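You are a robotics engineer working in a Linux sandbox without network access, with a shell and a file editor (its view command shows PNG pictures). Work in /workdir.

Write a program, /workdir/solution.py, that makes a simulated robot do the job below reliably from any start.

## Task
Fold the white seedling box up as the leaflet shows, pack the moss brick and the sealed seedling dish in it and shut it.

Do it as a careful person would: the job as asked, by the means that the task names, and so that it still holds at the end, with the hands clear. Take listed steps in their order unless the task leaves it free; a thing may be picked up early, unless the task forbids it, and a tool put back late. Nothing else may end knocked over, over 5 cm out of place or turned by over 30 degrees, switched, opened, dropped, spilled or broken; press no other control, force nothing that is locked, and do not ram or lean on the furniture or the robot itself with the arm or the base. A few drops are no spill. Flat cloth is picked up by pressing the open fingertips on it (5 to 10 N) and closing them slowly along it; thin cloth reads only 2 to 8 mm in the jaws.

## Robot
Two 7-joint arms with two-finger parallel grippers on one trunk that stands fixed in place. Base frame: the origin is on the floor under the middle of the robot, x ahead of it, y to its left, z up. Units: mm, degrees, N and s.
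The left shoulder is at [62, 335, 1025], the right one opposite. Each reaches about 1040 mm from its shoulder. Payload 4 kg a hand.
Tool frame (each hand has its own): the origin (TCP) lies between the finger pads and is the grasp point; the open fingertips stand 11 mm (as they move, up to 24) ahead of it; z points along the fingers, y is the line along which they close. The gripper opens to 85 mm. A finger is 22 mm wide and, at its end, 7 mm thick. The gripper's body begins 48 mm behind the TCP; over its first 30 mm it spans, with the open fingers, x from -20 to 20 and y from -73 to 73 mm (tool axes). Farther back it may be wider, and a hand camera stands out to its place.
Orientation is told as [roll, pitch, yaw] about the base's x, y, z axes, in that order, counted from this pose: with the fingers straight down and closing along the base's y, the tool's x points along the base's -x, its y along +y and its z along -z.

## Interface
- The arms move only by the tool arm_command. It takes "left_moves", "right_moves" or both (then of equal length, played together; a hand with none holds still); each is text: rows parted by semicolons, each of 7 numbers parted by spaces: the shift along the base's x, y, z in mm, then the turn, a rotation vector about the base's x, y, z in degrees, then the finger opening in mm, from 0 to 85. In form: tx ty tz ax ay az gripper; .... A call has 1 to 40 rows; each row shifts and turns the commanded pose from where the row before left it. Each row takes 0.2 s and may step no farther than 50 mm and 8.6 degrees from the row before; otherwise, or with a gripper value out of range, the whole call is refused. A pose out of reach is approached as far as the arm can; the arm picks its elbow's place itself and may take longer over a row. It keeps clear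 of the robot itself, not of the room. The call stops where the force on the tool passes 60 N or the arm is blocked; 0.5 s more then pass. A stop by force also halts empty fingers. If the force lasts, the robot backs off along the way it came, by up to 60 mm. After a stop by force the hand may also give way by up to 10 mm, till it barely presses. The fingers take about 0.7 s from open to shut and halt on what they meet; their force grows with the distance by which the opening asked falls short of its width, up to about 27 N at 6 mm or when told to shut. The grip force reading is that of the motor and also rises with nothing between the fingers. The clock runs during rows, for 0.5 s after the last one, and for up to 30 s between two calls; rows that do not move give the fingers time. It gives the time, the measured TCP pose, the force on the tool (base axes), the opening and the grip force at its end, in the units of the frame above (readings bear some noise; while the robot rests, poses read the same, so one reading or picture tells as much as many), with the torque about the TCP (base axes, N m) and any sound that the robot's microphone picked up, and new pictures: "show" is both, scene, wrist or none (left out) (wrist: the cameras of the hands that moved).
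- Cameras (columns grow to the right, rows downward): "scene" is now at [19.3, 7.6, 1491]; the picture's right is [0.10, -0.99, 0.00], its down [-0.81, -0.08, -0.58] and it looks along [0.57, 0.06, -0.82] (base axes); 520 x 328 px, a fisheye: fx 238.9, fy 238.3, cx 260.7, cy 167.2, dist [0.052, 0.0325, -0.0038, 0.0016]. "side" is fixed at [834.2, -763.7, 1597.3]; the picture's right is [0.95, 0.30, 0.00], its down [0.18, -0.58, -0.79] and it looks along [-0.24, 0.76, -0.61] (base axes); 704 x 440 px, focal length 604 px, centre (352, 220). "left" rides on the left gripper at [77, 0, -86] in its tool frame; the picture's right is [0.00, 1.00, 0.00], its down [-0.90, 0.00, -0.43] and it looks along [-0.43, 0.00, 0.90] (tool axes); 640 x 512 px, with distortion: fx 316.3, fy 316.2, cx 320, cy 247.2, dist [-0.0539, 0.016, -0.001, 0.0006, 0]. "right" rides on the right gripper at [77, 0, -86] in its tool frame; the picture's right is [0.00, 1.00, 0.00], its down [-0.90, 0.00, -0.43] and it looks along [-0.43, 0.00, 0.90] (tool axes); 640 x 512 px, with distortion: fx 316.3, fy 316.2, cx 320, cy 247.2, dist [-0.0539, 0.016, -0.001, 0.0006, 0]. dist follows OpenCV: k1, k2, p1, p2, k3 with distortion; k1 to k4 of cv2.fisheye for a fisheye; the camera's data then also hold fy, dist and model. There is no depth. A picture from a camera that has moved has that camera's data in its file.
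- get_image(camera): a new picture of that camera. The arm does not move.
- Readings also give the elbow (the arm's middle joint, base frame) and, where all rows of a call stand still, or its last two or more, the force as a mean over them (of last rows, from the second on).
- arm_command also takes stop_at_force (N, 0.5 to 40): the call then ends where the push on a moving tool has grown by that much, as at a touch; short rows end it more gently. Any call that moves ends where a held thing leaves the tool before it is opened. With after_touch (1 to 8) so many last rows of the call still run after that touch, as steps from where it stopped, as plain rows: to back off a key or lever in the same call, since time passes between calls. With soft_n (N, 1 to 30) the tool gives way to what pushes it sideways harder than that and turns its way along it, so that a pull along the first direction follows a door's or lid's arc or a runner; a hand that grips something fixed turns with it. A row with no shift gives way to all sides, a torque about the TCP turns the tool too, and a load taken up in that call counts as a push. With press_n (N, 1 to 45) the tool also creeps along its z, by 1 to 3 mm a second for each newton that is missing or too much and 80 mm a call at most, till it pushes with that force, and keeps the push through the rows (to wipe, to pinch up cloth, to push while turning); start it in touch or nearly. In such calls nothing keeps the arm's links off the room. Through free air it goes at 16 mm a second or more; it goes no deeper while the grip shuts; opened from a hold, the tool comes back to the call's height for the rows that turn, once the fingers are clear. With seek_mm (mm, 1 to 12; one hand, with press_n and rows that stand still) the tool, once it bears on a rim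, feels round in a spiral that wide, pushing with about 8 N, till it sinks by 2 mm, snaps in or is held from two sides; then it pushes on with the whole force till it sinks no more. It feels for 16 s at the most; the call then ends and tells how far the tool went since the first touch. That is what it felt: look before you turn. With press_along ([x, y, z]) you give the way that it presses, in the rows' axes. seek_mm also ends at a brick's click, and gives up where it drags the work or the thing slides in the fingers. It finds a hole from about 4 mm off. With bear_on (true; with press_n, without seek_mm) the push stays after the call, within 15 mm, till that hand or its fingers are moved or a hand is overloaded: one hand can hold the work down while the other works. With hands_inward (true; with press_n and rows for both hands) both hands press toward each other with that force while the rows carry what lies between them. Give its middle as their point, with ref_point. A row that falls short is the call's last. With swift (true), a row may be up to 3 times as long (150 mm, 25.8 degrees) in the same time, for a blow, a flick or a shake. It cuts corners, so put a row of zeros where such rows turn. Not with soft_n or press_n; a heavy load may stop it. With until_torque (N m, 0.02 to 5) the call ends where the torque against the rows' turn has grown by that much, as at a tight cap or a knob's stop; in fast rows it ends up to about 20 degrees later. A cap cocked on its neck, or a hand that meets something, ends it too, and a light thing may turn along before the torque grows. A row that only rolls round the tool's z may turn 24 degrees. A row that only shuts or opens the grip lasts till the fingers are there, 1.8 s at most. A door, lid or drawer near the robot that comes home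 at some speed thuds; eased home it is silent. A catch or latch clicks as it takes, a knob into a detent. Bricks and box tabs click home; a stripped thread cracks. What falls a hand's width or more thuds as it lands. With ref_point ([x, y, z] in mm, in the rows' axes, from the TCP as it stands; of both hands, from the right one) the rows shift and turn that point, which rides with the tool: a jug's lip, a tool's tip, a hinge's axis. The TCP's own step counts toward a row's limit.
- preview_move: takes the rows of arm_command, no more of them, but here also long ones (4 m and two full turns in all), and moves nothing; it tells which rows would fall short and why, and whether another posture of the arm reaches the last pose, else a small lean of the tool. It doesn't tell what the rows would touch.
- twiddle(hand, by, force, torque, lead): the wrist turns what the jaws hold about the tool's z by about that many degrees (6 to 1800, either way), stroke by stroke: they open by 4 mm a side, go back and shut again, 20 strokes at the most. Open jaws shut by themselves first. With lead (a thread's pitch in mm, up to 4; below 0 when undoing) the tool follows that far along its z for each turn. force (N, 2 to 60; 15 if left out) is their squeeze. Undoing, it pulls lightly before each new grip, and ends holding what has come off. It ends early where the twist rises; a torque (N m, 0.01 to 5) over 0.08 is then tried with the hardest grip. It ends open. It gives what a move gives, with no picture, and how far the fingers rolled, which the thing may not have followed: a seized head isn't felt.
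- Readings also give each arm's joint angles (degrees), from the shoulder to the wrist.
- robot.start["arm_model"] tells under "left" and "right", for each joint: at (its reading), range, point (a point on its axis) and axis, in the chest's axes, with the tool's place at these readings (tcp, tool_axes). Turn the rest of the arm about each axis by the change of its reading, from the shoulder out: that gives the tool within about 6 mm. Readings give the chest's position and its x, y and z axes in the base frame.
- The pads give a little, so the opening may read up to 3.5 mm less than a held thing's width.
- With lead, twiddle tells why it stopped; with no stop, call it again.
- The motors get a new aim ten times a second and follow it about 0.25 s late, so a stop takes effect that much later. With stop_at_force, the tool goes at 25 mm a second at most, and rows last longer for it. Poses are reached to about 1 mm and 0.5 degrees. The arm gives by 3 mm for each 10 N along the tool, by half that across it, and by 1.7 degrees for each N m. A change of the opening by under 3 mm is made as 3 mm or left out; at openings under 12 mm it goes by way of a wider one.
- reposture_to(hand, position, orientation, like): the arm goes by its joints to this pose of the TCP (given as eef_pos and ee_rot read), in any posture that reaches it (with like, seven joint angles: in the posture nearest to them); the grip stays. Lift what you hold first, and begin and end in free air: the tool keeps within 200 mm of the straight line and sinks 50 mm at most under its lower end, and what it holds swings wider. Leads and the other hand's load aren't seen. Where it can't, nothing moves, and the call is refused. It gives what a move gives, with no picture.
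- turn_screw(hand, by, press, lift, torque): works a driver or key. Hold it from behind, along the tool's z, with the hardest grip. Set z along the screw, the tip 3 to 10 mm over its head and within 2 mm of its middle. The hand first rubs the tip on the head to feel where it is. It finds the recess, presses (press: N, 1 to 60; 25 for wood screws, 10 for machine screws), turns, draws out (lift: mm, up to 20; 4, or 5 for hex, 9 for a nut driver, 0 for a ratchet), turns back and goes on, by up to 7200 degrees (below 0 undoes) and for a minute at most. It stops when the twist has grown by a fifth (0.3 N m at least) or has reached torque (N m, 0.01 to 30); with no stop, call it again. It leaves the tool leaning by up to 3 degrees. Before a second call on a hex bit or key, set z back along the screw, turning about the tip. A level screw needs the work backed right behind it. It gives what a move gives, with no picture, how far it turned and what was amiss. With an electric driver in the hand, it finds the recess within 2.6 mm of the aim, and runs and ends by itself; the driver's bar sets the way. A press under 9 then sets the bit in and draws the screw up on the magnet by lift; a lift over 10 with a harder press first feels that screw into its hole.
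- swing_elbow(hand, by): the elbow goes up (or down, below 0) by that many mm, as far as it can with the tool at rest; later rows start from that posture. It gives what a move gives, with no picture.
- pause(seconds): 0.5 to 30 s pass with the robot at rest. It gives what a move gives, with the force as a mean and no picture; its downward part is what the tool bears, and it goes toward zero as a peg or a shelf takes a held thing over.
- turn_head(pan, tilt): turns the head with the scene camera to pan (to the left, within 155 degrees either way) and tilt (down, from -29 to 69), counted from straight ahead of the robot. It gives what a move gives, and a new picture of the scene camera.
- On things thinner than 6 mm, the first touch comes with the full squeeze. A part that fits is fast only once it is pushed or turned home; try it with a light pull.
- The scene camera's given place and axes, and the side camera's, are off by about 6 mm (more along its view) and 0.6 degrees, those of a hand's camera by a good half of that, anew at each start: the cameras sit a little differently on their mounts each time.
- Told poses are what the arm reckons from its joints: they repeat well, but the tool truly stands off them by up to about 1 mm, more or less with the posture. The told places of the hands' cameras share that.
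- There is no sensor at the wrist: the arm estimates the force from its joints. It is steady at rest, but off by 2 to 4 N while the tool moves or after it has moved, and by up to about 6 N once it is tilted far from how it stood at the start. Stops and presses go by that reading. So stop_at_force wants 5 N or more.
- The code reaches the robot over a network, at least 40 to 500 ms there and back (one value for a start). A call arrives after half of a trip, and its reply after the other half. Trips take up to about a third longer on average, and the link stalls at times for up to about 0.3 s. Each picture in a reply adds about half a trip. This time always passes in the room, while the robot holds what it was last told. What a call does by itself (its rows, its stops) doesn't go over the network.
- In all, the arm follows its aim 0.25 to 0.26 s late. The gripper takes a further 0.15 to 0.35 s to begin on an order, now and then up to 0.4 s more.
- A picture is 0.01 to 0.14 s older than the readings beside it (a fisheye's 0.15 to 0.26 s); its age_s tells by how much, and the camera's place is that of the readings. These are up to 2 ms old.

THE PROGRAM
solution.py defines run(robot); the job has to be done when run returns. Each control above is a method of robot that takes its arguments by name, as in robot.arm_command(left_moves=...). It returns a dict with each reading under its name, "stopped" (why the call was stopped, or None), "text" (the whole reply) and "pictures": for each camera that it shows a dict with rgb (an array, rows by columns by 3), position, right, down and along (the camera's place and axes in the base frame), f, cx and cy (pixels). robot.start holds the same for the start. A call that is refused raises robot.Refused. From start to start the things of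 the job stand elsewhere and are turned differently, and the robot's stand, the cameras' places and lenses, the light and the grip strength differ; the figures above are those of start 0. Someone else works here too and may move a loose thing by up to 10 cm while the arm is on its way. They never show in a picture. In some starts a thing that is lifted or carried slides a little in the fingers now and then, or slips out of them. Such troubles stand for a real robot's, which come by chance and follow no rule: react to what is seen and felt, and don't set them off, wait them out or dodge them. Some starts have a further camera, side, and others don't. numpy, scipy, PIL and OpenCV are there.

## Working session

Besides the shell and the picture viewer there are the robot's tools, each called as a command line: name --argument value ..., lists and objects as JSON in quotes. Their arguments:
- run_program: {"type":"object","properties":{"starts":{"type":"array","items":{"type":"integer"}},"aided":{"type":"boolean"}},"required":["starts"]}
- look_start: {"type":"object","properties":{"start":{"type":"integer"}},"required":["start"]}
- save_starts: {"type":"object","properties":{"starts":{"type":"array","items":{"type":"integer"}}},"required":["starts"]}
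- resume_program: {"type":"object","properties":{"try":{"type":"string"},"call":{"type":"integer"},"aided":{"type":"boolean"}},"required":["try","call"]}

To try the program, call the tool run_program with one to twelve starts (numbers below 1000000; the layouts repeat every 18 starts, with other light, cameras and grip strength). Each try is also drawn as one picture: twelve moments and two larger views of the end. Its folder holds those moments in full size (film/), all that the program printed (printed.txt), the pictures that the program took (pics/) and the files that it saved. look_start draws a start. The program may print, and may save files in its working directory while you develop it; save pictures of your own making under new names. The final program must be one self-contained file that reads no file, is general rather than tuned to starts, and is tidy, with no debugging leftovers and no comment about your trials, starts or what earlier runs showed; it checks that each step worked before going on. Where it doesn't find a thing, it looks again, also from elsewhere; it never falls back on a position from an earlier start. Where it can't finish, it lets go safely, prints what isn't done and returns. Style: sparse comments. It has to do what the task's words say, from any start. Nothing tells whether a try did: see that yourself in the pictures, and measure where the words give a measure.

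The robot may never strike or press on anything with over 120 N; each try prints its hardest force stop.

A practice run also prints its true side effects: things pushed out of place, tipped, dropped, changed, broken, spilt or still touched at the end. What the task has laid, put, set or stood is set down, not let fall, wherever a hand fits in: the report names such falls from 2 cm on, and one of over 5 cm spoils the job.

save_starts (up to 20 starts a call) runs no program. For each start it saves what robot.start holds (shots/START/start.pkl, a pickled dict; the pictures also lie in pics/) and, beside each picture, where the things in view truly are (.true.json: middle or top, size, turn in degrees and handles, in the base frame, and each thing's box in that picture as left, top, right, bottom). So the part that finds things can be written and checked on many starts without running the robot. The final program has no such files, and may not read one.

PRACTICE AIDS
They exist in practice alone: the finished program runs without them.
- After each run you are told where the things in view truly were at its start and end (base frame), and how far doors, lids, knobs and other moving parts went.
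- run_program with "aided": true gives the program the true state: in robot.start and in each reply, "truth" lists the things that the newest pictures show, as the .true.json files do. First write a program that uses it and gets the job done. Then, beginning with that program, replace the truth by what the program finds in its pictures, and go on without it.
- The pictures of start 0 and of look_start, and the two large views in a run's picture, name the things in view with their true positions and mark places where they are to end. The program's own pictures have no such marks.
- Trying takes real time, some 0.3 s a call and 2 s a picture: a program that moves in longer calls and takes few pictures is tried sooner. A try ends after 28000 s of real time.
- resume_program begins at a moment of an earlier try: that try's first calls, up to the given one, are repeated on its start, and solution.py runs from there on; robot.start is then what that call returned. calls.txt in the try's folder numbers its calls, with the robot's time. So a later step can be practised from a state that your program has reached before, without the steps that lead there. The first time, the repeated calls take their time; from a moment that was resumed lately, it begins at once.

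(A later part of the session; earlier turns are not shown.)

run_program --starts '[101,102,103,104]'

```text
start 101: the program ran to its end; ended at 742 s after 347 calls; force stops 0; side effects: none; picture: runs/166_start101/film.png
truly, at the start (base frame, mm): white seedling box middle [498.0, 238.0, 741.0], turned -63.0 degrees; moss brick middle [588.0, 35.0, 748.0], turned 18.0 degrees; white seedling box inside top [499.0, 239.0, 743.0], turned -63.0 degrees; sealed seedling dish middle [785.0, 162.0, 748.0], turned -120.0 degrees; white seedling box left side middle [448.0, 333.0, 741.0], turned to 0.0 degrees (shut 90.0, open 0.0); white seedling box left back ear middle [525.0, 373.0, 741.0], turned to 0.0 degrees (shut 90.0, open 0.0); white seedling box left front ear middle [370.0, 292.0, 741.0], turned to -0.0 degrees (shut 90.0, open 0.0); white seedling box back wall middle [575.0, 278.0, 741.0], turned to -0.0 degrees (shut 90.0, open 0.0); white seedling box left lid wing middle [605.0, 403.0, 741.0], turned to 0.0 degrees (shut 90.0, open 0.0); white seedling box front wall middle [420.0, 198.0, 741.0], turned to -0.0 degrees (shut 90.0, open 0.0); white seedling box lid middle [648.0, 316.0, 741.0], turned to -0.0 degrees (shut 90.0, open 0.0); white seedling box wall top middle [399.0, 186.0, 741.0], turned to -0.0 degrees (shut 90.0, open 0.0); white seedling box inner wall middle [378.0, 176.0, 741.0], turned to 0.0 degrees (shut 90.0, open 0.0); white seedling box right side middle [547.0, 143.0, 741.0], turned to 0.0 degrees (shut 90.0, open 0.0); white seedling box right back ear middle [624.0, 183.0, 741.0], turned to 0.0 degrees (shut 90.0, open 0.0); white seedling box lid flap middle [717.0, 352.0, 741.0], turned to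 0.0 degrees (shut 90.0, open 0.0)
truly, at the end (base frame, mm): white seedling box middle [439.0, 168.0, 741.0], turned -48.0 degrees; moss brick middle [419.0, 194.0, 751.0], turned -49.0 degrees; white seedling box inside top [440.0, 169.0, 743.0], turned -48.0 degrees; sealed seedling dish middle [465.0, 142.0, 751.0], turned -148.0 degrees; white seedling box left back ear middle [445.0, 257.0, 761.0], turned to 89.4 degrees (shut 90.0, open 0.0); white seedling box left lid wing middle [389.0, 231.0, 767.0], turned to 98.2 degrees (shut 90.0, open 0.0); white seedling box left side middle [382.0, 232.0, 762.0], turned to 91.6 degrees (shut 90.0, open 0.0); white seedling box lid middle [444.0, 173.0, 782.0], turned to 93.2 degrees (shut 90.0, open 0.0); white seedling box back wall middle [489.0, 213.0, 762.0], turned to 87.0 degrees (shut 90.0, open 0.0); white seedling box left front ear middle [351.0, 171.0, 761.0], turned to 89.5 degrees (shut 90.0, open 0.0); white seedling box wall top middle [391.0, 126.0, 782.0], turned to 91.7 degrees (shut 90.0, open 0.0); white seedling box lid flap middle [397.0, 131.0, 766.0], turned to 86.0 degrees (shut 90.0, open 0.0); white seedling box right back ear middle [528.0, 163.0, 762.0], turned to 89.3 degrees (shut 90.0, open 0.0); white seedling box inner wall middle [394.0, 128.0, 762.0], turned to 87.4 degrees (shut 90.0, open 0.0); white seedling box front wall middle [388.0, 124.0, 762.0], turned to 89.3 degrees (shut 90.0, open 0.0); white seedling box right lid wing middle [495.0, 111.0, 767.0], turned to 98.5 degrees (shut 90.0, open 0.0)
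truly, parts that move: white seedling box left side turns from 90 (shut) to 0 (open) degrees: 0 at the start, 0 to 160.5 on the way, 91.6 at the end; white seedling box left back ear turns from 90 (shut) to 0 (open) degrees: 0 at the start, -78.2 to 112 on the way, 89.4 at the end; white seedling box left front ear turns from 90 (shut) to 0 (open) degrees: -0 at the start, -78.2 to 110.4 on the way, 89.5 at the end; white seedling box back wall turns from 90 (shut) to 0 (open) degrees: -0 at the start, -0.3 to 90.6 on the way, 87 at the end; white seedling box left lid wing turns from 90 (shut) to 0 (open) degrees: 0 at the start, 0 to 172 on the way, 98.2 at the end; white seedling box front wall turns from 90 (shut) to 0 (open) degrees: -0 at the start, -0 to 90.9 on the way, 89.3 at the end; white seedling box lid turns from 90 (shut) to 0 (open) degrees: -0 at the start, -0.1 to 93.2 on the way, 93.2 at the end; white seedling box wall top turns from 90 (shut) to 0 (open) degrees: -0 at the start, -0 to 94.9 on the way, 91.7 at the end
The box is folded, packed and shut.

start 102: the program ran to its end; ended at 845 s after 343 calls; force stops 0; side effects: none; picture: runs/166_start102/film.png
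truly, at the start (base frame, mm): white seedling box middle [451.0, 204.0, 741.0], turned -21.0 degrees; moss brick middle [694.0, -1.0, 748.0], turned 154.0 degrees; white seedling box inside top [452.0, 206.0, 743.0], turned -21.0 degrees; sealed seedling dish middle [716.0, 113.0, 748.0], turned -140.0 degrees; white seedling box lid middle [513.0, 362.0, 741.0], turned to -0.0 degrees (shut 90.0, open 0.0); white seedling box lid flap middle [541.0, 434.0, 741.0], turned to 0.0 degrees (shut 90.0, open 0.0); white seedling box left lid wing middle [423.0, 399.0, 741.0], turned to 0.0 degrees (shut 90.0, open 0.0); white seedling box back wall middle [483.0, 285.0, 741.0], turned to -0.0 degrees (shut 90.0, open 0.0); white seedling box right lid wing middle [604.0, 329.0, 741.0], turned to 0.0 degrees (shut 90.0, open 0.0); white seedling box left back ear middle [383.0, 323.0, 741.0], turned to 0.0 degrees (shut 90.0, open 0.0); white seedling box inner wall middle [402.0, 79.0, 741.0], turned to 0.0 degrees (shut 90.0, open 0.0); white seedling box right back ear middle [582.0, 246.0, 741.0], turned to 0.0 degrees (shut 90.0, open 0.0); white seedling box wall top middle [411.0, 100.0, 741.0], turned to -0.0 degrees (shut 90.0, open 0.0); white seedling box front wall middle [420.0, 123.0, 741.0], turned to -0.0 degrees (shut 90.0, open 0.0); white seedling box left side middle [352.0, 243.0, 741.0], turned to 0.0 degrees (shut 90.0, open 0.0); white seedling box right front ear middle [519.0, 82.0, 741.0], turned to -0.0 degrees (shut 90.0, open 0.0)
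truly, at the end (base frame, mm): white seedling box middle [428.0, 185.0, 741.0], turned -50.0 degrees; moss brick middle [408.0, 211.0, 751.0], turned 129.0 degrees; white seedling box inside top [429.0, 186.0, 743.0], turned -50.0 degrees; sealed seedling dish middle [452.0, 157.0, 751.0], turned 171.0 degrees; white seedling box left back ear middle [437.0, 274.0, 761.0], turned to 89.4 degrees (shut 90.0, open 0.0); white seedling box left lid wing middle [381.0, 250.0, 766.0], turned to 99.2 degrees (shut 90.0, open 0.0); white seedling box left side middle [373.0, 251.0, 762.0], turned to 91.6 degrees (shut 90.0, open 0.0); white seedling box lid middle [433.0, 190.0, 781.0], turned to 94.0 degrees (shut 90.0, open 0.0); white seedling box back wall middle [480.0, 229.0, 762.0], turned to 87.0 degrees (shut 90.0, open 0.0); white seedling box left front ear middle [341.0, 191.0, 761.0], turned to 89.5 degrees (shut 90.0, open 0.0); white seedling box wall top middle [379.0, 145.0, 782.0], turned to 90.8 degrees (shut 90.0, open 0.0); white seedling box right back ear middle [517.0, 177.0, 762.0], turned to 89.3 degrees (shut 90.0, open 0.0); white seedling box lid flap middle [385.0, 150.0, 764.0], turned to 85.4 degrees (shut 90.0, open 0.0); white seedling box inner wall middle [382.0, 147.0, 762.0], turned to 88.2 degrees (shut 90.0, open 0.0); white seedling box front wall middle [376.0, 143.0, 762.0], turned to 89.3 degrees (shut 90.0, open 0.0); white seedling box right lid wing middle [482.0, 127.0, 766.0], turned to 98.9 degrees (shut 90.0, open 0.0)
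truly, parts that move: white seedling box lid turns from 90 (shut) to 0 (open) degrees: -0 at the start, -0.2 to 94 on the way, 94 at the end; white seedling box lid flap turns from 90 (shut) to 0 (open) degrees: 0 at the start, 0 to 109.2 on the way, 85.4 at the end; white seedling box left lid wing turns from 90 (shut) to 0 (open) degrees: 0 at the start, 0 to 172 on the way, 99.2 at the end; white seedling box back wall turns from 90 (shut) to 0 (open) degrees: -0 at the start, -0.7 to 90.6 on the way, 87 at the end; white seedling box right lid wing turns from 90 (shut) to 0 (open) degrees: 0 at the start, 0 to 172 on the way, 98.9 at the end; white seedling box left back ear turns from 90 (shut) to 0 (open) degrees: 0 at the start, -77.7 to 112.6 on the way, 89.4 at the end; white seedling box inner wall turns from 90 (shut) to 0 (open) degrees: 0 at the start, 0 to 138.6 on the way, 88.2 at the end; white seedling box right back ear turns from 90 (shut) to 0 (open) degrees: 0 at the start, -75.4 to 113.5 on the way, 89.3 at the end
The box is folded, packed and shut.

start 103: the program ran to its end; ended at 686 s after 333 calls; force stops 0; side effects: none; picture: runs/166_start103/film.png
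truly, at the start (base frame, mm): white seedling box middle [478.0, 129.0, 741.0], turned -78.0 degrees; moss brick middle [712.0, -54.0, 748.0], turned 27.0 degrees; white seedling box inside top [479.0, 129.0, 743.0], turned -78.0 degrees; sealed seedling dish middle [546.0, -74.0, 748.0], turned 115.0 degrees; white seedling box right front ear middle [413.0, 6.0, 741.0], turned to -0.0 degrees (shut 90.0, open 0.0); white seedling box right side middle [500.0, 24.0, 741.0], turned to 0.0 degrees (shut 90.0, open 0.0); white seedling box left side middle [456.0, 234.0, 741.0], turned to 0.0 degrees (shut 90.0, open 0.0); white seedling box left back ear middle [541.0, 251.0, 741.0], turned to 0.0 degrees (shut 90.0, open 0.0); white seedling box left front ear middle [369.0, 216.0, 741.0], turned to -0.0 degrees (shut 90.0, open 0.0); white seedling box right back ear middle [584.0, 42.0, 741.0], turned to 0.0 degrees (shut 90.0, open 0.0); white seedling box left lid wing middle [626.0, 259.0, 741.0], turned to 0.0 degrees (shut 90.0, open 0.0); white seedling box back wall middle [563.0, 147.0, 741.0], turned to -0.0 degrees (shut 90.0, open 0.0); white seedling box front wall middle [392.0, 111.0, 741.0], turned to -0.0 degrees (shut 90.0, open 0.0); white seedling box wall top middle [369.0, 106.0, 741.0], turned to -0.0 degrees (shut 90.0, open 0.0); white seedling box inner wall middle [346.0, 102.0, 741.0], turned to 0.0 degrees (shut 90.0, open 0.0); white seedling box lid middle [643.0, 163.0, 741.0], turned to -0.0 degrees (shut 90.0, open 0.0)
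truly, at the end (base frame, mm): white seedling box middle [427.0, 90.0, 741.0], turned -49.0 degrees; moss brick middle [412.0, 112.0, 751.0], turned 131.0 degrees; white seedling box inside top [429.0, 91.0, 743.0], turned -49.0 degrees; sealed seedling dish middle [455.0, 63.0, 751.0], turned 125.0 degrees; white seedling box left back ear middle [434.0, 179.0, 761.0], turned to 89.4 degrees (shut 90.0, open 0.0); white seedling box left lid wing middle [378.0, 153.0, 768.0], turned to 98.2 degrees (shut 90.0, open 0.0); white seedling box left side middle [371.0, 155.0, 762.0], turned to 91.4 degrees (shut 90.0, open 0.0); white seedling box back wall middle [478.0, 134.0, 762.0], turned to 86.9 degrees (shut 90.0, open 0.0); white seedling box lid middle [433.0, 95.0, 783.0], turned to 92.9 degrees (shut 90.0, open 0.0); white seedling box left front ear middle [340.0, 94.0, 761.0], turned to 89.5 degrees (shut 90.0, open 0.0); white seedling box right back ear middle [517.0, 84.0, 762.0], turned to 89.3 degrees (shut 90.0, open 0.0); white seedling box wall top middle [379.0, 48.0, 782.0], turned to 90.7 degrees (shut 90.0, open 0.0); white seedling box lid flap middle [386.0, 54.0, 767.0], turned to 86.3 degrees (shut 90.0, open 0.0); white seedling box inner wall middle [382.0, 51.0, 762.0], turned to 88.3 degrees (shut 90.0, open 0.0)
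truly, parts that move: white seedling box right front ear turns from 90 (shut) to 0 (open) degrees: -0 at the start, -77.2 to 109.5 on the way, 89.5 at the end; white seedling box right side turns from 90 (shut) to 0 (open) degrees: 0 at the start, 0 to 160.2 on the way, 90.3 at the end; white seedling box left side turns from 90 (shut) to 0 (open) degrees: 0 at the start, 0 to 160.5 on the way, 91.4 at the end; white seedling box left back ear turns from 90 (shut) to 0 (open) degrees: 0 at the start, -78.4 to 114.4 on the way, 89.4 at the end; white seedling box left front ear turns from 90 (shut) to 0 (open) degrees: -0 at the start, -78.5 to 108.4 on the way, 89.5 at the end; white seedling box right back ear turns from 90 (shut) to 0 (open) degrees: 0 at the start, -77.2 to 112.8 on the way, 89.3 at the end; white seedling box left lid wing turns from 90 (shut) to 0 (open) degrees: 0 at the start, 0 to 172 on the way, 98.2 at the end; white seedling box back wall turns from 90 (shut) to 0 (open) degrees: -0 at the start, -0.2 to 90.6 on the way, 86.9 at the end
The box is folded, packed and shut.

start 104: the program ran to its end; ended at 795 s after 343 calls; force stops 0; side effects: none; picture: runs/166_start104/film.png
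truly, at the start (base frame, mm): white seedling box middle [516.0, 142.0, 741.0], turned -24.0 degrees; moss brick middle [737.0, 76.0, 748.0], turned 40.0 degrees; white seedling box inside top [517.0, 143.0, 743.0], turned -24.0 degrees; sealed seedling dish middle [606.0, -87.0, 748.0], turned -21.0 degrees; white seedling box right front ear middle [577.0, 17.0, 741.0], turned to -0.0 degrees (shut 90.0, open 0.0); white seedling box inner wall middle [461.0, 19.0, 741.0], turned to 0.0 degrees (shut 90.0, open 0.0); red vent plug middle [728.0, -170.0, 750.0], turned 135.0 degrees; white seedling box left back ear middle [454.0, 264.0, 741.0], turned to 0.0 degrees (shut 90.0, open 0.0); white seedling box wall top middle [470.0, 40.0, 741.0], turned to -0.0 degrees (shut 90.0, open 0.0); white seedling box left lid wing middle [498.0, 338.0, 741.0], turned to 0.0 degrees (shut 90.0, open 0.0); white seedling box front wall middle [480.0, 62.0, 741.0], turned to -0.0 degrees (shut 90.0, open 0.0); white seedling box left side middle [418.0, 186.0, 741.0], turned to 0.0 degrees (shut 90.0, open 0.0); white seedling box back wall middle [552.0, 221.0, 741.0], turned to -0.0 degrees (shut 90.0, open 0.0); white seedling box lid middle [586.0, 296.0, 741.0], turned to -0.0 degrees (shut 90.0, open 0.0); red vent plug middle [774.0, -216.0, 750.0], turned 135.0 degrees; white seedling box lid flap middle [617.0, 367.0, 741.0], turned to 0.0 degrees (shut 90.0, open 0.0)
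truly, at the end (base frame, mm): white seedling box middle [427.0, 95.0, 741.0], turned -50.0 degrees; moss brick middle [412.0, 115.0, 751.0], turned 131.0 degrees; white seedling box inside top [428.0, 97.0, 743.0], turned -50.0 degrees; sealed seedling dish middle [455.0, 65.0, 751.0], turned -10.0 degrees; white seedling box left back ear middle [435.0, 184.0, 761.0], turned to 89.4 degrees (shut 90.0, open 0.0); white seedling box left lid wing middle [379.0, 159.0, 767.0], turned to 98.7 degrees (shut 90.0, open 0.0); white seedling box left side middle [371.0, 161.0, 762.0], turned to 91.6 degrees (shut 90.0, open 0.0); white seedling box back wall middle [479.0, 139.0, 762.0], turned to 87.0 degrees (shut 90.0, open 0.0); white seedling box lid middle [433.0, 100.0, 782.0], turned to 93.4 degrees (shut 90.0, open 0.0); white seedling box left front ear middle [340.0, 100.0, 761.0], turned to 89.5 degrees (shut 90.0, open 0.0); white seedling box wall top middle [379.0, 54.0, 783.0], turned to 90.6 degrees (shut 90.0, open 0.0); white seedling box right back ear middle [516.0, 89.0, 762.0], turned to 89.3 degrees (shut 90.0, open 0.0); white seedling box lid flap middle [385.0, 60.0, 765.0], turned to 85.7 degrees (shut 90.0, open 0.0); box leaflet middle [791.0, 389.0, 873.0], turned -46.0 degrees; white seedling box inner wall middle [382.0, 57.0, 762.0], turned to 88.6 degrees (shut 90.0, open 0.0); white seedling box front wall middle [376.0, 52.0, 762.0], turned to 89.3 degrees (shut 90.0, open 0.0)
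truly, parts that move: white seedling box right front ear turns from 90 (shut) to 0 (open) degrees: -0 at the start, -76.3 to 110.6 on the way, 89.5 at the end; white seedling box inner wall turns from 90 (shut) to 0 (open) degrees: 0 at the start, 0 to 139.2 on the way, 88.6 at the end; white seedling box left back ear turns from 90 (shut) to 0 (open) degrees: 0 at the start, -78.2 to 111.1 on the way, 89.4 at the end; white seedling box wall top turns from 90 (shut) to 0 (open) degrees: -0 at the start, -0 to 94.2 on the way, 90.6 at the end; white seedling box left lid wing turns from 90 (shut) to 0 (open) degrees: 0 at the start, 0 to 172 on the way, 98.7 at the end; white seedling box front wall turns from 90 (shut) to 0 (open) degrees: -0 at the start, -0.2 to 90.8 on the way, 89.3 at the end; white seedling box left side turns from 90 (shut) to 0 (open) degrees: 0 at the start, 0 to 160.5 on the way, 91.6 at the end; white seedling box back wall turns from 90 (shut) to 0 (open) degrees: -0 at the start, -0.4 to 90.6 on the way, 87 at the end
The box is folded, packed and shut.
```

View /workdir/runs/166_start102/film.png

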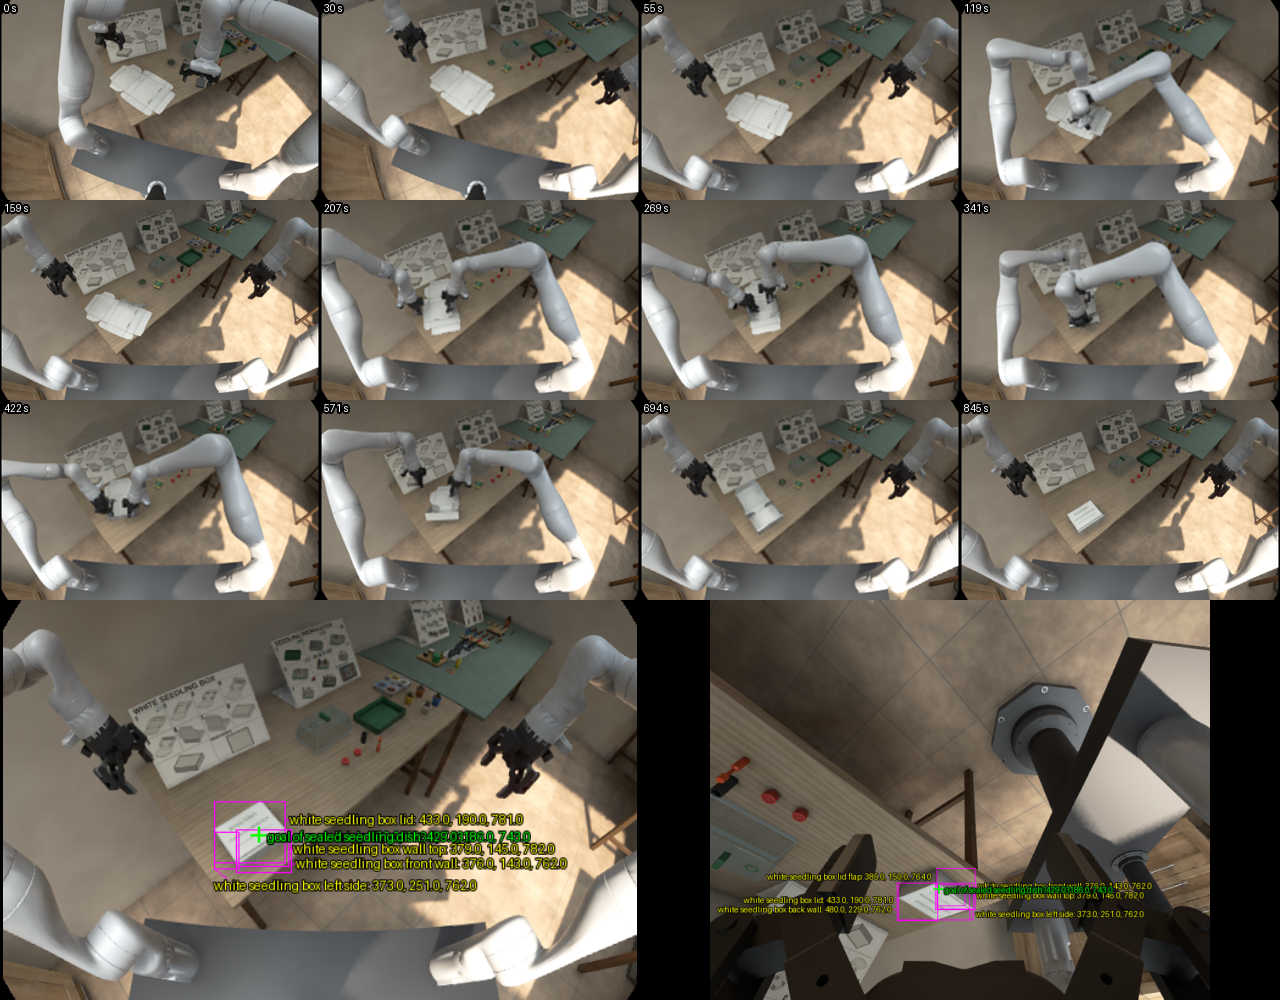

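run_program --starts '[105,106,107,108,109,110]'

```text
start 105: the program ran to its end; ended at 812 s after 333 calls; force stops 0; side effects: none; picture: runs/167_start105/film.png
truly, at the start (base frame, mm): white seedling box middle [420.0, 136.0, 741.0], turned -107.0 degrees; moss brick middle [512.0, -129.0, 748.0], turned -8.0 degrees; white seedling box inside top [421.0, 135.0, 743.0], turned -107.0 degrees; sealed seedling dish middle [668.0, -117.0, 748.0], turned 83.0 degrees; clear dome middle [605.0, -290.0, 790.0], turned -90.0 degrees; red vent plug middle [445.0, -235.0, 750.0], turned 90.0 degrees; red vent plug middle [445.0, -300.0, 750.0], turned 90.0 degrees; black gauge tube middle [475.0, -370.0, 762.0], turned 90.0 degrees; orange float middle [405.0, -370.0, 773.0], turned 90.0 degrees; white seedling box left back ear middle [534.0, 212.0, 741.0], turned to 0.0 degrees (shut 90.0, open 0.0); white seedling box left side middle [451.0, 238.0, 741.0], turned to 0.0 degrees (shut 90.0, open 0.0); white seedling box back wall middle [503.0, 110.0, 741.0], turned to -0.0 degrees (shut 90.0, open 0.0); white seedling box left lid wing middle [612.0, 178.0, 741.0], turned to 0.0 degrees (shut 90.0, open 0.0); white seedling box left front ear middle [367.0, 264.0, 741.0], turned to -0.0 degrees (shut 90.0, open 0.0); white seedling box lid middle [581.0, 86.0, 741.0], turned to -0.0 degrees (shut 90.0, open 0.0); white seedling box front wall middle [336.0, 162.0, 741.0], turned to -0.0 degrees (shut 90.0, open 0.0)
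truly, at the end (base frame, mm): white seedling box middle [425.0, 86.0, 741.0], turned -49.0 degrees; moss brick middle [408.0, 111.0, 751.0], turned -50.0 degrees; white seedling box inside top [427.0, 87.0, 743.0], turned -49.0 degrees; sealed seedling dish middle [452.0, 57.0, 751.0], turned 94.0 degrees; orange float middle [405.0, -370.0, 773.0], turned 90.0 degrees; black gauge tube middle [475.0, -370.0, 762.0], turned 90.0 degrees; red vent plug middle [445.0, -300.0, 750.0], turned 90.0 degrees; red vent plug middle [445.0, -235.0, 750.0], turned 90.0 degrees; clear dome middle [605.0, -290.0, 790.0], turned -90.0 degrees; green water tray middle [525.0, -540.0, 757.0], turned -90.0 degrees; white seedling box left back ear middle [432.0, 175.0, 761.0], turned to 89.4 degrees (shut 90.0, open 0.0); white seedling box left lid wing middle [377.0, 149.0, 767.0], turned to 99.0 degrees (shut 90.0, open 0.0); white seedling box left side middle [369.0, 151.0, 762.0], turned to 91.3 degrees (shut 90.0, open 0.0); white seedling box back wall middle [477.0, 130.0, 762.0], turned to 87.0 degrees (shut 90.0, open 0.0); white seedling box lid middle [431.0, 91.0, 782.0], turned to 93.6 degrees (shut 90.0, open 0.0); white seedling box left front ear middle [338.0, 90.0, 761.0], turned to 89.5 degrees (shut 90.0, open 0.0)
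truly, parts that move: white seedling box left back ear turns from 90 (shut) to 0 (open) degrees: 0 at the start, -78.6 to 112.6 on the way, 89.4 at the end; white seedling box left side turns from 90 (shut) to 0 (open) degrees: 0 at the start, 0 to 160.6 on the way, 91.3 at the end; white seedling box back wall turns from 90 (shut) to 0 (open) degrees: -0 at the start, -0.4 to 90.6 on the way, 87 at the end; white seedling box left lid wing turns from 90 (shut) to 0 (open) degrees: 0 at the start, 0 to 172 on the way, 99 at the end; white seedling box left front ear turns from 90 (shut) to 0 (open) degrees: -0 at the start, -78.7 to 108.8 on the way, 89.5 at the end; white seedling box lid turns from 90 (shut) to 0 (open) degrees: -0 at the start, -0.1 to 93.6 on the way, 93.6 at the end; white seedling box front wall turns from 90 (shut) to 0 (open) degrees: -0 at the start, -0.1 to 90.8 on the way, 89.3 at the end; white seedling box wall top turns from 90 (shut) to 0 (open) degrees: -0 at the start, -0 to 94.6 on the way, 91.2 at the end
The box is folded, packed and shut.

start 106: the program ran to its end; ended at 714 s after 335 calls; force stops 0; side effects: none; picture: runs/167_start106/film.png
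truly, at the start (base frame, mm): white seedling box middle [383.0, -232.0, 741.0], turned -115.0 degrees; moss brick middle [332.0, -480.0, 748.0], turned 49.0 degrees; white seedling box inside top [384.0, -233.0, 743.0], turned -115.0 degrees; sealed seedling dish middle [599.0, -475.0, 748.0], turned 46.0 degrees; white seedling box left front ear middle [347.0, -97.0, 741.0], turned to -0.0 degrees (shut 90.0, open 0.0); clear dome middle [505.0, -640.0, 790.0], turned -90.0 degrees; white seedling box left side middle [428.0, -135.0, 741.0], turned to 0.0 degrees (shut 90.0, open 0.0); white seedling box front wall middle [303.0, -195.0, 741.0], turned to -0.0 degrees (shut 90.0, open 0.0); white seedling box wall top middle [282.0, -185.0, 741.0], turned to -0.0 degrees (shut 90.0, open 0.0); white seedling box inner wall middle [261.0, -175.0, 741.0], turned to 0.0 degrees (shut 90.0, open 0.0); white seedling box left back ear middle [506.0, -172.0, 741.0], turned to 0.0 degrees (shut 90.0, open 0.0); red vent plug middle [345.0, -585.0, 750.0], turned 90.0 degrees; red vent plug middle [345.0, -650.0, 750.0], turned 90.0 degrees; black gauge tube middle [375.0, -720.0, 762.0], turned 90.0 degrees; white seedling box back wall middle [462.0, -269.0, 741.0], turned to -0.0 degrees (shut 90.0, open 0.0); orange float middle [305.0, -720.0, 773.0], turned 90.0 degrees
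truly, at the end (base frame, mm): white seedling box middle [487.0, -223.0, 741.0], turned -34.0 degrees; moss brick middle [464.0, -203.0, 751.0], turned -34.0 degrees; white seedling box inside top [488.0, -222.0, 743.0], turned -34.0 degrees; sealed seedling dish middle [522.0, -243.0, 751.0], turned 52.0 degrees; white seedling box wall top middle [452.0, -276.0, 782.0], turned to 91.6 degrees (shut 90.0, open 0.0); white seedling box front wall middle [450.0, -279.0, 762.0], turned to 89.3 degrees (shut 90.0, open 0.0); white seedling box lid flap middle [457.0, -269.0, 766.0], turned to 85.8 degrees (shut 90.0, open 0.0); white seedling box right front ear middle [502.0, -310.0, 762.0], turned to 89.5 degrees (shut 90.0, open 0.0); white seedling box inner wall middle [454.0, -273.0, 762.0], turned to 87.6 degrees (shut 90.0, open 0.0); white seedling box left front ear middle [402.0, -242.0, 761.0], turned to 89.5 degrees (shut 90.0, open 0.0); white seedling box lid middle [491.0, -217.0, 782.0], turned to 93.3 degrees (shut 90.0, open 0.0); white seedling box right lid wing middle [556.0, -264.0, 767.0], turned to 97.9 degrees (shut 90.0, open 0.0); white seedling box right side middle [559.0, -272.0, 762.0], turned to 90.0 degrees (shut 90.0, open 0.0); white seedling box left lid wing middle [424.0, -175.0, 767.0], turned to 98.2 degrees (shut 90.0, open 0.0); white seedling box left side middle [416.0, -175.0, 762.0], turned to 91.3 degrees (shut 90.0, open 0.0); red vent plug middle [345.0, -585.0, 750.0], turned 90.0 degrees
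truly, parts that move: white seedling box left front ear turns from 90 (shut) to 0 (open) degrees: -0 at the start, -76.9 to 109.6 on the way, 89.5 at the end; white seedling box left side turns from 90 (shut) to 0 (open) degrees: 0 at the start, 0 to 160 on the way, 91.3 at the end; white seedling box front wall turns from 90 (shut) to 0 (open) degrees: -0 at the start, -0 to 90.8 on the way, 89.3 at the end; white seedling box wall top turns from 90 (shut) to 0 (open) degrees: -0 at the start, -0 to 95 on the way, 91.6 at the end; white seedling box inner wall turns from 90 (shut) to 0 (open) degrees: 0 at the start, 0 to 138.3 on the way, 87.6 at the end; white seedling box left back ear turns from 90 (shut) to 0 (open) degrees: 0 at the start, -76.8 to 114.1 on the way, 89.4 at the end; white seedling box back wall turns from 90 (shut) to 0 (open) degrees: -0 at the start, -0.3 to 90.6 on the way, 87 at the end; white seedling box left lid wing turns from 90 (shut) to 0 (open) degrees: 0 at the start, 0 to 172 on the way, 98.2 at the end
The box is folded, packed and shut.

start 107: the program ran to its end; ended at 917 s after 391 calls; force stops 0; side effects: none; picture: runs/167_start107/film.png
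truly, at the start (base frame, mm): white seedling box middle [589.0, 48.0, 741.0], turned -42.0 degrees; moss brick middle [714.0, -130.0, 748.0], turned 172.0 degrees; white seedling box inside top [590.0, 49.0, 743.0], turned -42.0 degrees; sealed seedling dish middle [581.0, -163.0, 748.0], turned -62.0 degrees; white seedling box right front ear middle [610.0, -90.0, 741.0], turned to -0.0 degrees (shut 90.0, open 0.0); white seedling box left side middle [509.0, 119.0, 741.0], turned to 0.0 degrees (shut 90.0, open 0.0); white seedling box inner wall middle [499.0, -53.0, 741.0], turned to 0.0 degrees (shut 90.0, open 0.0); white seedling box left front ear middle [450.0, 53.0, 741.0], turned to -0.0 degrees (shut 90.0, open 0.0); white seedling box wall top middle [515.0, -35.0, 741.0], turned to -0.0 degrees (shut 90.0, open 0.0); white seedling box left back ear middle [567.0, 183.0, 741.0], turned to 0.0 degrees (shut 90.0, open 0.0); red vent plug middle [764.0, -205.0, 750.0], turned 135.0 degrees; white seedling box front wall middle [531.0, -17.0, 741.0], turned to -0.0 degrees (shut 90.0, open 0.0); red vent plug middle [810.0, -251.0, 750.0], turned 135.0 degrees; white seedling box right side middle [669.0, -23.0, 741.0], turned to 0.0 degrees (shut 90.0, open 0.0); white seedling box left lid wing middle [631.0, 241.0, 741.0], turned to 0.0 degrees (shut 90.0, open 0.0); white seedling box back wall middle [647.0, 113.0, 741.0], turned to -0.0 degrees (shut 90.0, open 0.0)
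truly, at the end (base frame, mm): white seedling box middle [428.0, 88.0, 741.0], turned -49.0 degrees; moss brick middle [414.0, 109.0, 751.0], turned -49.0 degrees; white seedling box inside top [430.0, 89.0, 743.0], turned -49.0 degrees; sealed seedling dish middle [457.0, 61.0, 751.0], turned -56.0 degrees; white seedling box left back ear middle [435.0, 177.0, 761.0], turned to 89.4 degrees (shut 90.0, open 0.0); white seedling box left lid wing middle [380.0, 151.0, 767.0], turned to 98.8 degrees (shut 90.0, open 0.0); white seedling box left side middle [372.0, 153.0, 762.0], turned to 91.7 degrees (shut 90.0, open 0.0); white seedling box back wall middle [479.0, 132.0, 762.0], turned to 87.0 degrees (shut 90.0, open 0.0); white seedling box lid middle [434.0, 93.0, 782.0], turned to 93.7 degrees (shut 90.0, open 0.0); white seedling box left front ear middle [341.0, 92.0, 761.0], turned to 89.5 degrees (shut 90.0, open 0.0); white seedling box right back ear middle [518.0, 82.0, 762.0], turned to 89.3 degrees (shut 90.0, open 0.0); white seedling box wall top middle [380.0, 46.0, 782.0], turned to 91.8 degrees (shut 90.0, open 0.0); white seedling box lid flap middle [387.0, 52.0, 765.0], turned to 85.6 degrees (shut 90.0, open 0.0); white seedling box inner wall middle [383.0, 49.0, 762.0], turned to 87.3 degrees (shut 90.0, open 0.0)
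truly, parts that move: white seedling box right front ear turns from 90 (shut) to 0 (open) degrees: -0 at the start, -77.3 to 111.3 on the way, 89.5 at the end; white seedling box left side turns from 90 (shut) to 0 (open) degrees: 0 at the start, 0 to 160.7 on the way, 91.7 at the end; white seedling box inner wall turns from 90 (shut) to 0 (open) degrees: 0 at the start, 0 to 127.1 on the way, 87.3 at the end; white seedling box left front ear turns from 90 (shut) to 0 (open) degrees: -0 at the start, -78.9 to 110.2 on the way, 89.5 at the end; white seedling box wall top turns from 90 (shut) to 0 (open) degrees: -0 at the start, -0 to 94.7 on the way, 91.8 at the end; white seedling box left back ear turns from 90 (shut) to 0 (open) degrees: 0 at the start, -78.9 to 114.4 on the way, 89.4 at the end; white seedling box front wall turns from 90 (shut) to 0 (open) degrees: -0 at the start, -0 to 90.8 on the way, 89.3 at the end; white seedling box right side turns from 90 (shut) to 0 (open) degrees: 0 at the start, 0 to 160.2 on the way, 90.4 at the end
Setback: stopped in row 15 (right hand): the held thing left the tool; the commanded pose is now the measured one
The box is folded, packed and shut.

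start 108: the program ran to its end; ended at 746 s after 352 calls; force stops 0; side effects: none; picture: runs/167_start108/film.png
truly, at the start (base frame, mm): white seedling box middle [496.0, 175.0, 741.0], turned -43.0 degrees; moss brick middle [679.0, 54.0, 748.0], turned 31.0 degrees; white seedling box inside top [497.0, 176.0, 743.0], turned -43.0 degrees; sealed seedling dish middle [606.0, -26.0, 748.0], turned -105.0 degrees; white seedling box left lid wing middle [542.0, 367.0, 741.0], turned to 0.0 degrees (shut 90.0, open 0.0); white seedling box lid flap middle [665.0, 355.0, 741.0], turned to 0.0 degrees (shut 90.0, open 0.0); white seedling box lid middle [612.0, 299.0, 741.0], turned to -0.0 degrees (shut 90.0, open 0.0); white seedling box left back ear middle [477.0, 311.0, 741.0], turned to 0.0 degrees (shut 90.0, open 0.0); box leaflet middle [812.0, 407.0, 873.0], turned -49.0 degrees; white seedling box back wall middle [556.0, 239.0, 741.0], turned to -0.0 degrees (shut 90.0, open 0.0); white seedling box right lid wing middle [684.0, 234.0, 741.0], turned to 0.0 degrees (shut 90.0, open 0.0); white seedling box left side middle [418.0, 248.0, 741.0], turned to 0.0 degrees (shut 90.0, open 0.0); white seedling box right back ear middle [633.0, 165.0, 741.0], turned to 0.0 degrees (shut 90.0, open 0.0); white seedling box right side middle [574.0, 102.0, 741.0], turned to 0.0 degrees (shut 90.0, open 0.0); white seedling box right front ear middle [513.0, 37.0, 741.0], turned to -0.0 degrees (shut 90.0, open 0.0); white seedling box left front ear middle [357.0, 183.0, 741.0], turned to -0.0 degrees (shut 90.0, open 0.0)
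truly, at the end (base frame, mm): white seedling box middle [418.0, 167.0, 741.0], turned -49.0 degrees; moss brick middle [399.0, 191.0, 751.0], turned 131.0 degrees; white seedling box inside top [420.0, 168.0, 743.0], turned -49.0 degrees; sealed seedling dish middle [447.0, 139.0, 751.0], turned -113.0 degrees; white seedling box left back ear middle [425.0, 256.0, 761.0], turned to 89.4 degrees (shut 90.0, open 0.0); white seedling box left lid wing middle [369.0, 230.0, 768.0], turned to 98.3 degrees (shut 90.0, open 0.0); white seedling box left side middle [362.0, 232.0, 762.0], turned to 91.6 degrees (shut 90.0, open 0.0); white seedling box back wall middle [469.0, 212.0, 762.0], turned to 86.9 degrees (shut 90.0, open 0.0); white seedling box lid middle [424.0, 172.0, 783.0], turned to 93.0 degrees (shut 90.0, open 0.0); white seedling box left front ear middle [331.0, 171.0, 761.0], turned to 89.5 degrees (shut 90.0, open 0.0); white seedling box wall top middle [371.0, 125.0, 782.0], turned to 90.9 degrees (shut 90.0, open 0.0); white seedling box right back ear middle [508.0, 162.0, 762.0], turned to 89.3 degrees (shut 90.0, open 0.0); white seedling box lid flap middle [377.0, 131.0, 766.0], turned to 86.3 degrees (shut 90.0, open 0.0); white seedling box inner wall middle [373.0, 128.0, 762.0], turned to 88.1 degrees (shut 90.0, open 0.0); white seedling box front wall middle [368.0, 123.0, 762.0], turned to 89.3 degrees (shut 90.0, open 0.0); white seedling box right lid wing middle [475.0, 110.0, 767.0], turned to 96.9 degrees (shut 90.0, open 0.0)
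truly, parts that move: white seedling box left lid wing turns from 90 (shut) to 0 (open) degrees: 0 at the start, 0 to 172 on the way, 98.3 at the end; white seedling box lid flap turns from 90 (shut) to 0 (open) degrees: 0 at the start, 0 to 122 on the way, 86.3 at the end; white seedling box lid turns from 90 (shut) to 0 (open) degrees: -0 at the start, -0.1 to 93 on the way, 93 at the end; white seedling box left back ear turns from 90 (shut) to 0 (open) degrees: 0 at the start, -78.1 to 115.5 on the way, 89.4 at the end; white seedling box back wall turns from 90 (shut) to 0 (open) degrees: -0 at the start, -0.3 to 90.6 on the way, 86.9 at the end; white seedling box right lid wing turns from 90 (shut) to 0 (open) degrees: 0 at the start, 0 to 170.3 on the way, 96.9 at the end; white seedling box left side turns from 90 (shut) to 0 (open) degrees: 0 at the start, 0 to 160.5 on the way, 91.6 at the end; white seedling box right back ear turns from 90 (shut) to 0 (open) degrees: 0 at the start, -74.9 to 109 on the way, 89.3 at the end
The box is folded, packed and shut.

start 109: the program ran to its end; ended at 817 s after 343 calls; force stops 0; side effects: none; picture: runs/167_start109/film.png
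truly, at the start (base frame, mm): white seedling box middle [604.0, 85.0, 741.0], turned 77.0 degrees; moss brick middle [793.0, -36.0, 748.0], turned -151.0 degrees; white seedling box inside top [602.0, 86.0, 743.0], turned 77.0 degrees; sealed seedling dish middle [669.0, -187.0, 748.0], turned -65.0 degrees; white seedling box right lid wing middle [457.0, 218.0, 741.0], turned to 0.0 degrees (shut 90.0, open 0.0); white seedling box right back ear middle [542.0, 209.0, 741.0], turned to 0.0 degrees (shut 90.0, open 0.0); white seedling box lid middle [438.0, 122.0, 741.0], turned to -0.0 degrees (shut 90.0, open 0.0); white seedling box back wall middle [518.0, 104.0, 741.0], turned to -0.0 degrees (shut 90.0, open 0.0); white seedling box right side middle [627.0, 190.0, 741.0], turned to 0.0 degrees (shut 90.0, open 0.0); white seedling box left back ear middle [496.0, 0.0, 741.0], turned to 0.0 degrees (shut 90.0, open 0.0); white seedling box lid flap middle [363.0, 139.0, 741.0], turned to 0.0 degrees (shut 90.0, open 0.0); white seedling box left lid wing middle [415.0, 28.0, 741.0], turned to 0.0 degrees (shut 90.0, open 0.0); white seedling box left side middle [580.0, -19.0, 741.0], turned to 0.0 degrees (shut 90.0, open 0.0); white seedling box right front ear middle [714.0, 170.0, 741.0], turned to -0.0 degrees (shut 90.0, open 0.0); white seedling box front wall middle [689.0, 66.0, 741.0], turned to -0.0 degrees (shut 90.0, open 0.0); white seedling box left front ear middle [667.0, -38.0, 741.0], turned to -0.0 degrees (shut 90.0, open 0.0)
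truly, at the end (base frame, mm): white seedling box middle [425.0, 87.0, 741.0], turned -49.0 degrees; moss brick middle [410.0, 108.0, 751.0], turned -49.0 degrees; white seedling box inside top [426.0, 88.0, 743.0], turned -49.0 degrees; sealed seedling dish middle [455.0, 57.0, 751.0], turned -54.0 degrees; white seedling box left back ear middle [432.0, 176.0, 761.0], turned to 89.4 degrees (shut 90.0, open 0.0); white seedling box left lid wing middle [377.0, 151.0, 766.0], turned to 98.7 degrees (shut 90.0, open 0.0); white seedling box left side middle [369.0, 152.0, 762.0], turned to 91.6 degrees (shut 90.0, open 0.0); white seedling box back wall middle [476.0, 131.0, 762.0], turned to 87.1 degrees (shut 90.0, open 0.0); white seedling box lid middle [430.0, 92.0, 781.0], turned to 94.4 degrees (shut 90.0, open 0.0); white seedling box left front ear middle [338.0, 91.0, 761.0], turned to 89.5 degrees (shut 90.0, open 0.0); white seedling box right back ear middle [514.0, 81.0, 762.0], turned to 89.3 degrees (shut 90.0, open 0.0); white seedling box wall top middle [377.0, 46.0, 782.0], turned to 91.1 degrees (shut 90.0, open 0.0); white seedling box lid flap middle [383.0, 51.0, 763.0], turned to 84.8 degrees (shut 90.0, open 0.0)
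truly, parts that move: white seedling box right lid wing turns from 90 (shut) to 0 (open) degrees: 0 at the start, 0 to 172 on the way, 98.6 at the end; white seedling box right back ear turns from 90 (shut) to 0 (open) degrees: 0 at the start, -76.6 to 113.1 on the way, 89.3 at the end; white seedling box lid turns from 90 (shut) to 0 (open) degrees: -0 at the start, -0.7 to 94.4 on the way, 94.4 at the end; white seedling box back wall turns from 90 (shut) to 0 (open) degrees: -0 at the start, -0.4 to 90.6 on the way, 87.1 at the end; white seedling box right side turns from 90 (shut) to 0 (open) degrees: 0 at the start, 0 to 160 on the way, 90.4 at the end; white seedling box left back ear turns from 90 (shut) to 0 (open) degrees: 0 at the start, -78.5 to 115.4 on the way, 89.4 at the end; white seedling box lid flap turns from 90 (shut) to 0 (open) degrees: 0 at the start, 0 to 101.3 on the way, 84.8 at the end; white seedling box left lid wing turns from 90 (shut) to 0 (open) degrees: 0 at the start, 0 to 172 on the way, 98.7 at the end
Setback: the box is not as expected
The box is folded, packed and shut.

start 110: the program ran to its end; ended at 853 s after 356 calls; force stops 0; side effects: none; picture: runs/167_start110/film.png
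truly, at the start (base frame, mm): white seedling box middle [450.0, -210.0, 741.0], turned -100.0 degrees; moss brick middle [593.0, -421.0, 748.0], turned 22.0 degrees; white seedling box inside top [452.0, -211.0, 743.0], turned -100.0 degrees; sealed seedling dish middle [388.0, -416.0, 748.0], turned 162.0 degrees; clear dome middle [555.0, -590.0, 790.0], turned -90.0 degrees; red vent plug middle [395.0, -535.0, 750.0], turned 90.0 degrees; red vent plug middle [395.0, -600.0, 750.0], turned 90.0 degrees; white seedling box left side middle [468.0, -105.0, 741.0], turned to 0.0 degrees (shut 90.0, open 0.0); black gauge tube middle [425.0, -670.0, 762.0], turned 90.0 degrees; orange float middle [355.0, -670.0, 773.0], turned 90.0 degrees; white seedling box left front ear middle [381.0, -90.0, 741.0], turned to -0.0 degrees (shut 90.0, open 0.0); white seedling box left back ear middle [553.0, -120.0, 741.0], turned to 0.0 degrees (shut 90.0, open 0.0); white seedling box front wall middle [364.0, -195.0, 741.0], turned to -0.0 degrees (shut 90.0, open 0.0); white seedling box wall top middle [340.0, -191.0, 741.0], turned to -0.0 degrees (shut 90.0, open 0.0); white seedling box back wall middle [536.0, -225.0, 741.0], turned to -0.0 degrees (shut 90.0, open 0.0); white seedling box inner wall middle [317.0, -187.0, 741.0], turned to 0.0 degrees (shut 90.0, open 0.0)
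truly, at the end (base frame, mm): white seedling box middle [507.0, -216.0, 741.0], turned -34.0 degrees; moss brick middle [482.0, -196.0, 751.0], turned -34.0 degrees; white seedling box inside top [508.0, -214.0, 743.0], turned -34.0 degrees; sealed seedling dish middle [540.0, -233.0, 751.0], turned 168.0 degrees; white seedling box wall top middle [471.0, -268.0, 782.0], turned to 92.0 degrees (shut 90.0, open 0.0); white seedling box front wall middle [469.0, -271.0, 762.0], turned to 89.3 degrees (shut 90.0, open 0.0); white seedling box lid flap middle [476.0, -261.0, 765.0], turned to 85.6 degrees (shut 90.0, open 0.0); white seedling box inner wall middle [473.0, -265.0, 762.0], turned to 87.0 degrees (shut 90.0, open 0.0); white seedling box right front ear middle [521.0, -302.0, 762.0], turned to 89.5 degrees (shut 90.0, open 0.0); white seedling box left front ear middle [421.0, -234.0, 761.0], turned to 89.5 degrees (shut 90.0, open 0.0); red vent plug middle [395.0, -535.0, 750.0], turned 90.0 degrees; white seedling box lid middle [511.0, -210.0, 782.0], turned to 93.7 degrees (shut 90.0, open 0.0); white seedling box right lid wing middle [575.0, -256.0, 767.0], turned to 98.9 degrees (shut 90.0, open 0.0); white seedling box right side middle [578.0, -264.0, 762.0], turned to 90.5 degrees (shut 90.0, open 0.0); clear dome middle [555.0, -590.0, 790.0], turned -90.0 degrees; red vent plug middle [395.0, -600.0, 750.0], turned 90.0 degrees
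truly, parts that move: white seedling box left side turns from 90 (shut) to 0 (open) degrees: 0 at the start, 0 to 160.2 on the way, 91.6 at the end; white seedling box left front ear turns from 90 (shut) to 0 (open) degrees: -0 at the start, -77.5 to 108.6 on the way, 89.5 at the end; white seedling box left back ear turns from 90 (shut) to 0 (open) degrees: 0 at the start, -77.4 to 113.8 on the way, 89.4 at the end; white seedling box front wall turns from 90 (shut) to 0 (open) degrees: -0 at the start, -0.2 to 90.9 on the way, 89.3 at the end; white seedling box wall top turns from 90 (shut) to 0 (open) degrees: -0 at the start, -0 to 95.9 on the way, 92 at the end; white seedling box back wall turns from 90 (shut) to 0 (open) degrees: -0 at the start, -1.5 to 90.6 on the way, 87 at the end; white seedling box inner wall turns from 90 (shut) to 0 (open) degrees: 0 at the start, 0 to 137.6 on the way, 87 at the end; white seedling box right side turns from 90 (shut) to 0 (open) degrees: 0 at the start, 0 to 159.8 on the way, 90.5 at the end
The box is folded, packed and shut.
```

```bash
cd /workdir; cp solution.py dev/final_v1.py; python3 - <<'E'
import re
L=[l.split() for l in open('runs/167_start109/calls.txt')]
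print(''.join({'arm_command':'a','get_image':'i','turn_head':'H','pause':'p','reposture_to':'R'}.get(l[3],'?')+('|%s '%l[0] if int(l[0])%20==0 else '') for l in L if len(l)>3 and l[0].isdigit()))
E
ls runs/167_start109/pics | head -30 | tr '\n' ' '
```

```text
aaaaaRaRHaiaiaiaaiai|20 aiaaiiaaaiaaaapaaiia|40 aaaaaHiiaaiiaaaaaaii|60 aiiaaaiaaaapaaiiaiia|80 aaiaaaaaaaaiiaiiaaai|100 aaaaaaaaiiaiiaaaiiaa|120 apaaaaiiaiiaaaiiaaaa|140 aaaaaaaaaaaiiaaaaaaH|160 iiaaiiaaaaaaiiaiiaaa|180 iiaaaaiiaiiaaaiaaaap|200 aaiiaiiaaaiaaaapaaii|220 aiiaaaiaaaaaaaiiaaaa|240 aRaaiaiaaiaiaaaaaaaH|260 iiaaiiaaaaaaiiaaiaaa|280 aiiaaaaaaiiiaaiaaaai|300 iaaaaaaiiiaiiaaaaaaa|320 aaaaaaaaaaaaaaaiiaaa|340 aaa
000_left.json 000_left.png 000_right.json 000_right.png 000_scene.json 000_scene.png 000_side.json 000_side.png 011_scene.json 011_scene.png 014_right.json 014_right.png 016_right.json 016_right.png 019_right.json 019_right.png 023_left.json 023_left.png 026_left.json 026_left.png 028_left.json 028_left.png 033_right.json 033_right.png 034_left.json 034_left.png 039_left.json 039_left.png 050_right.json 050_right.png 
```

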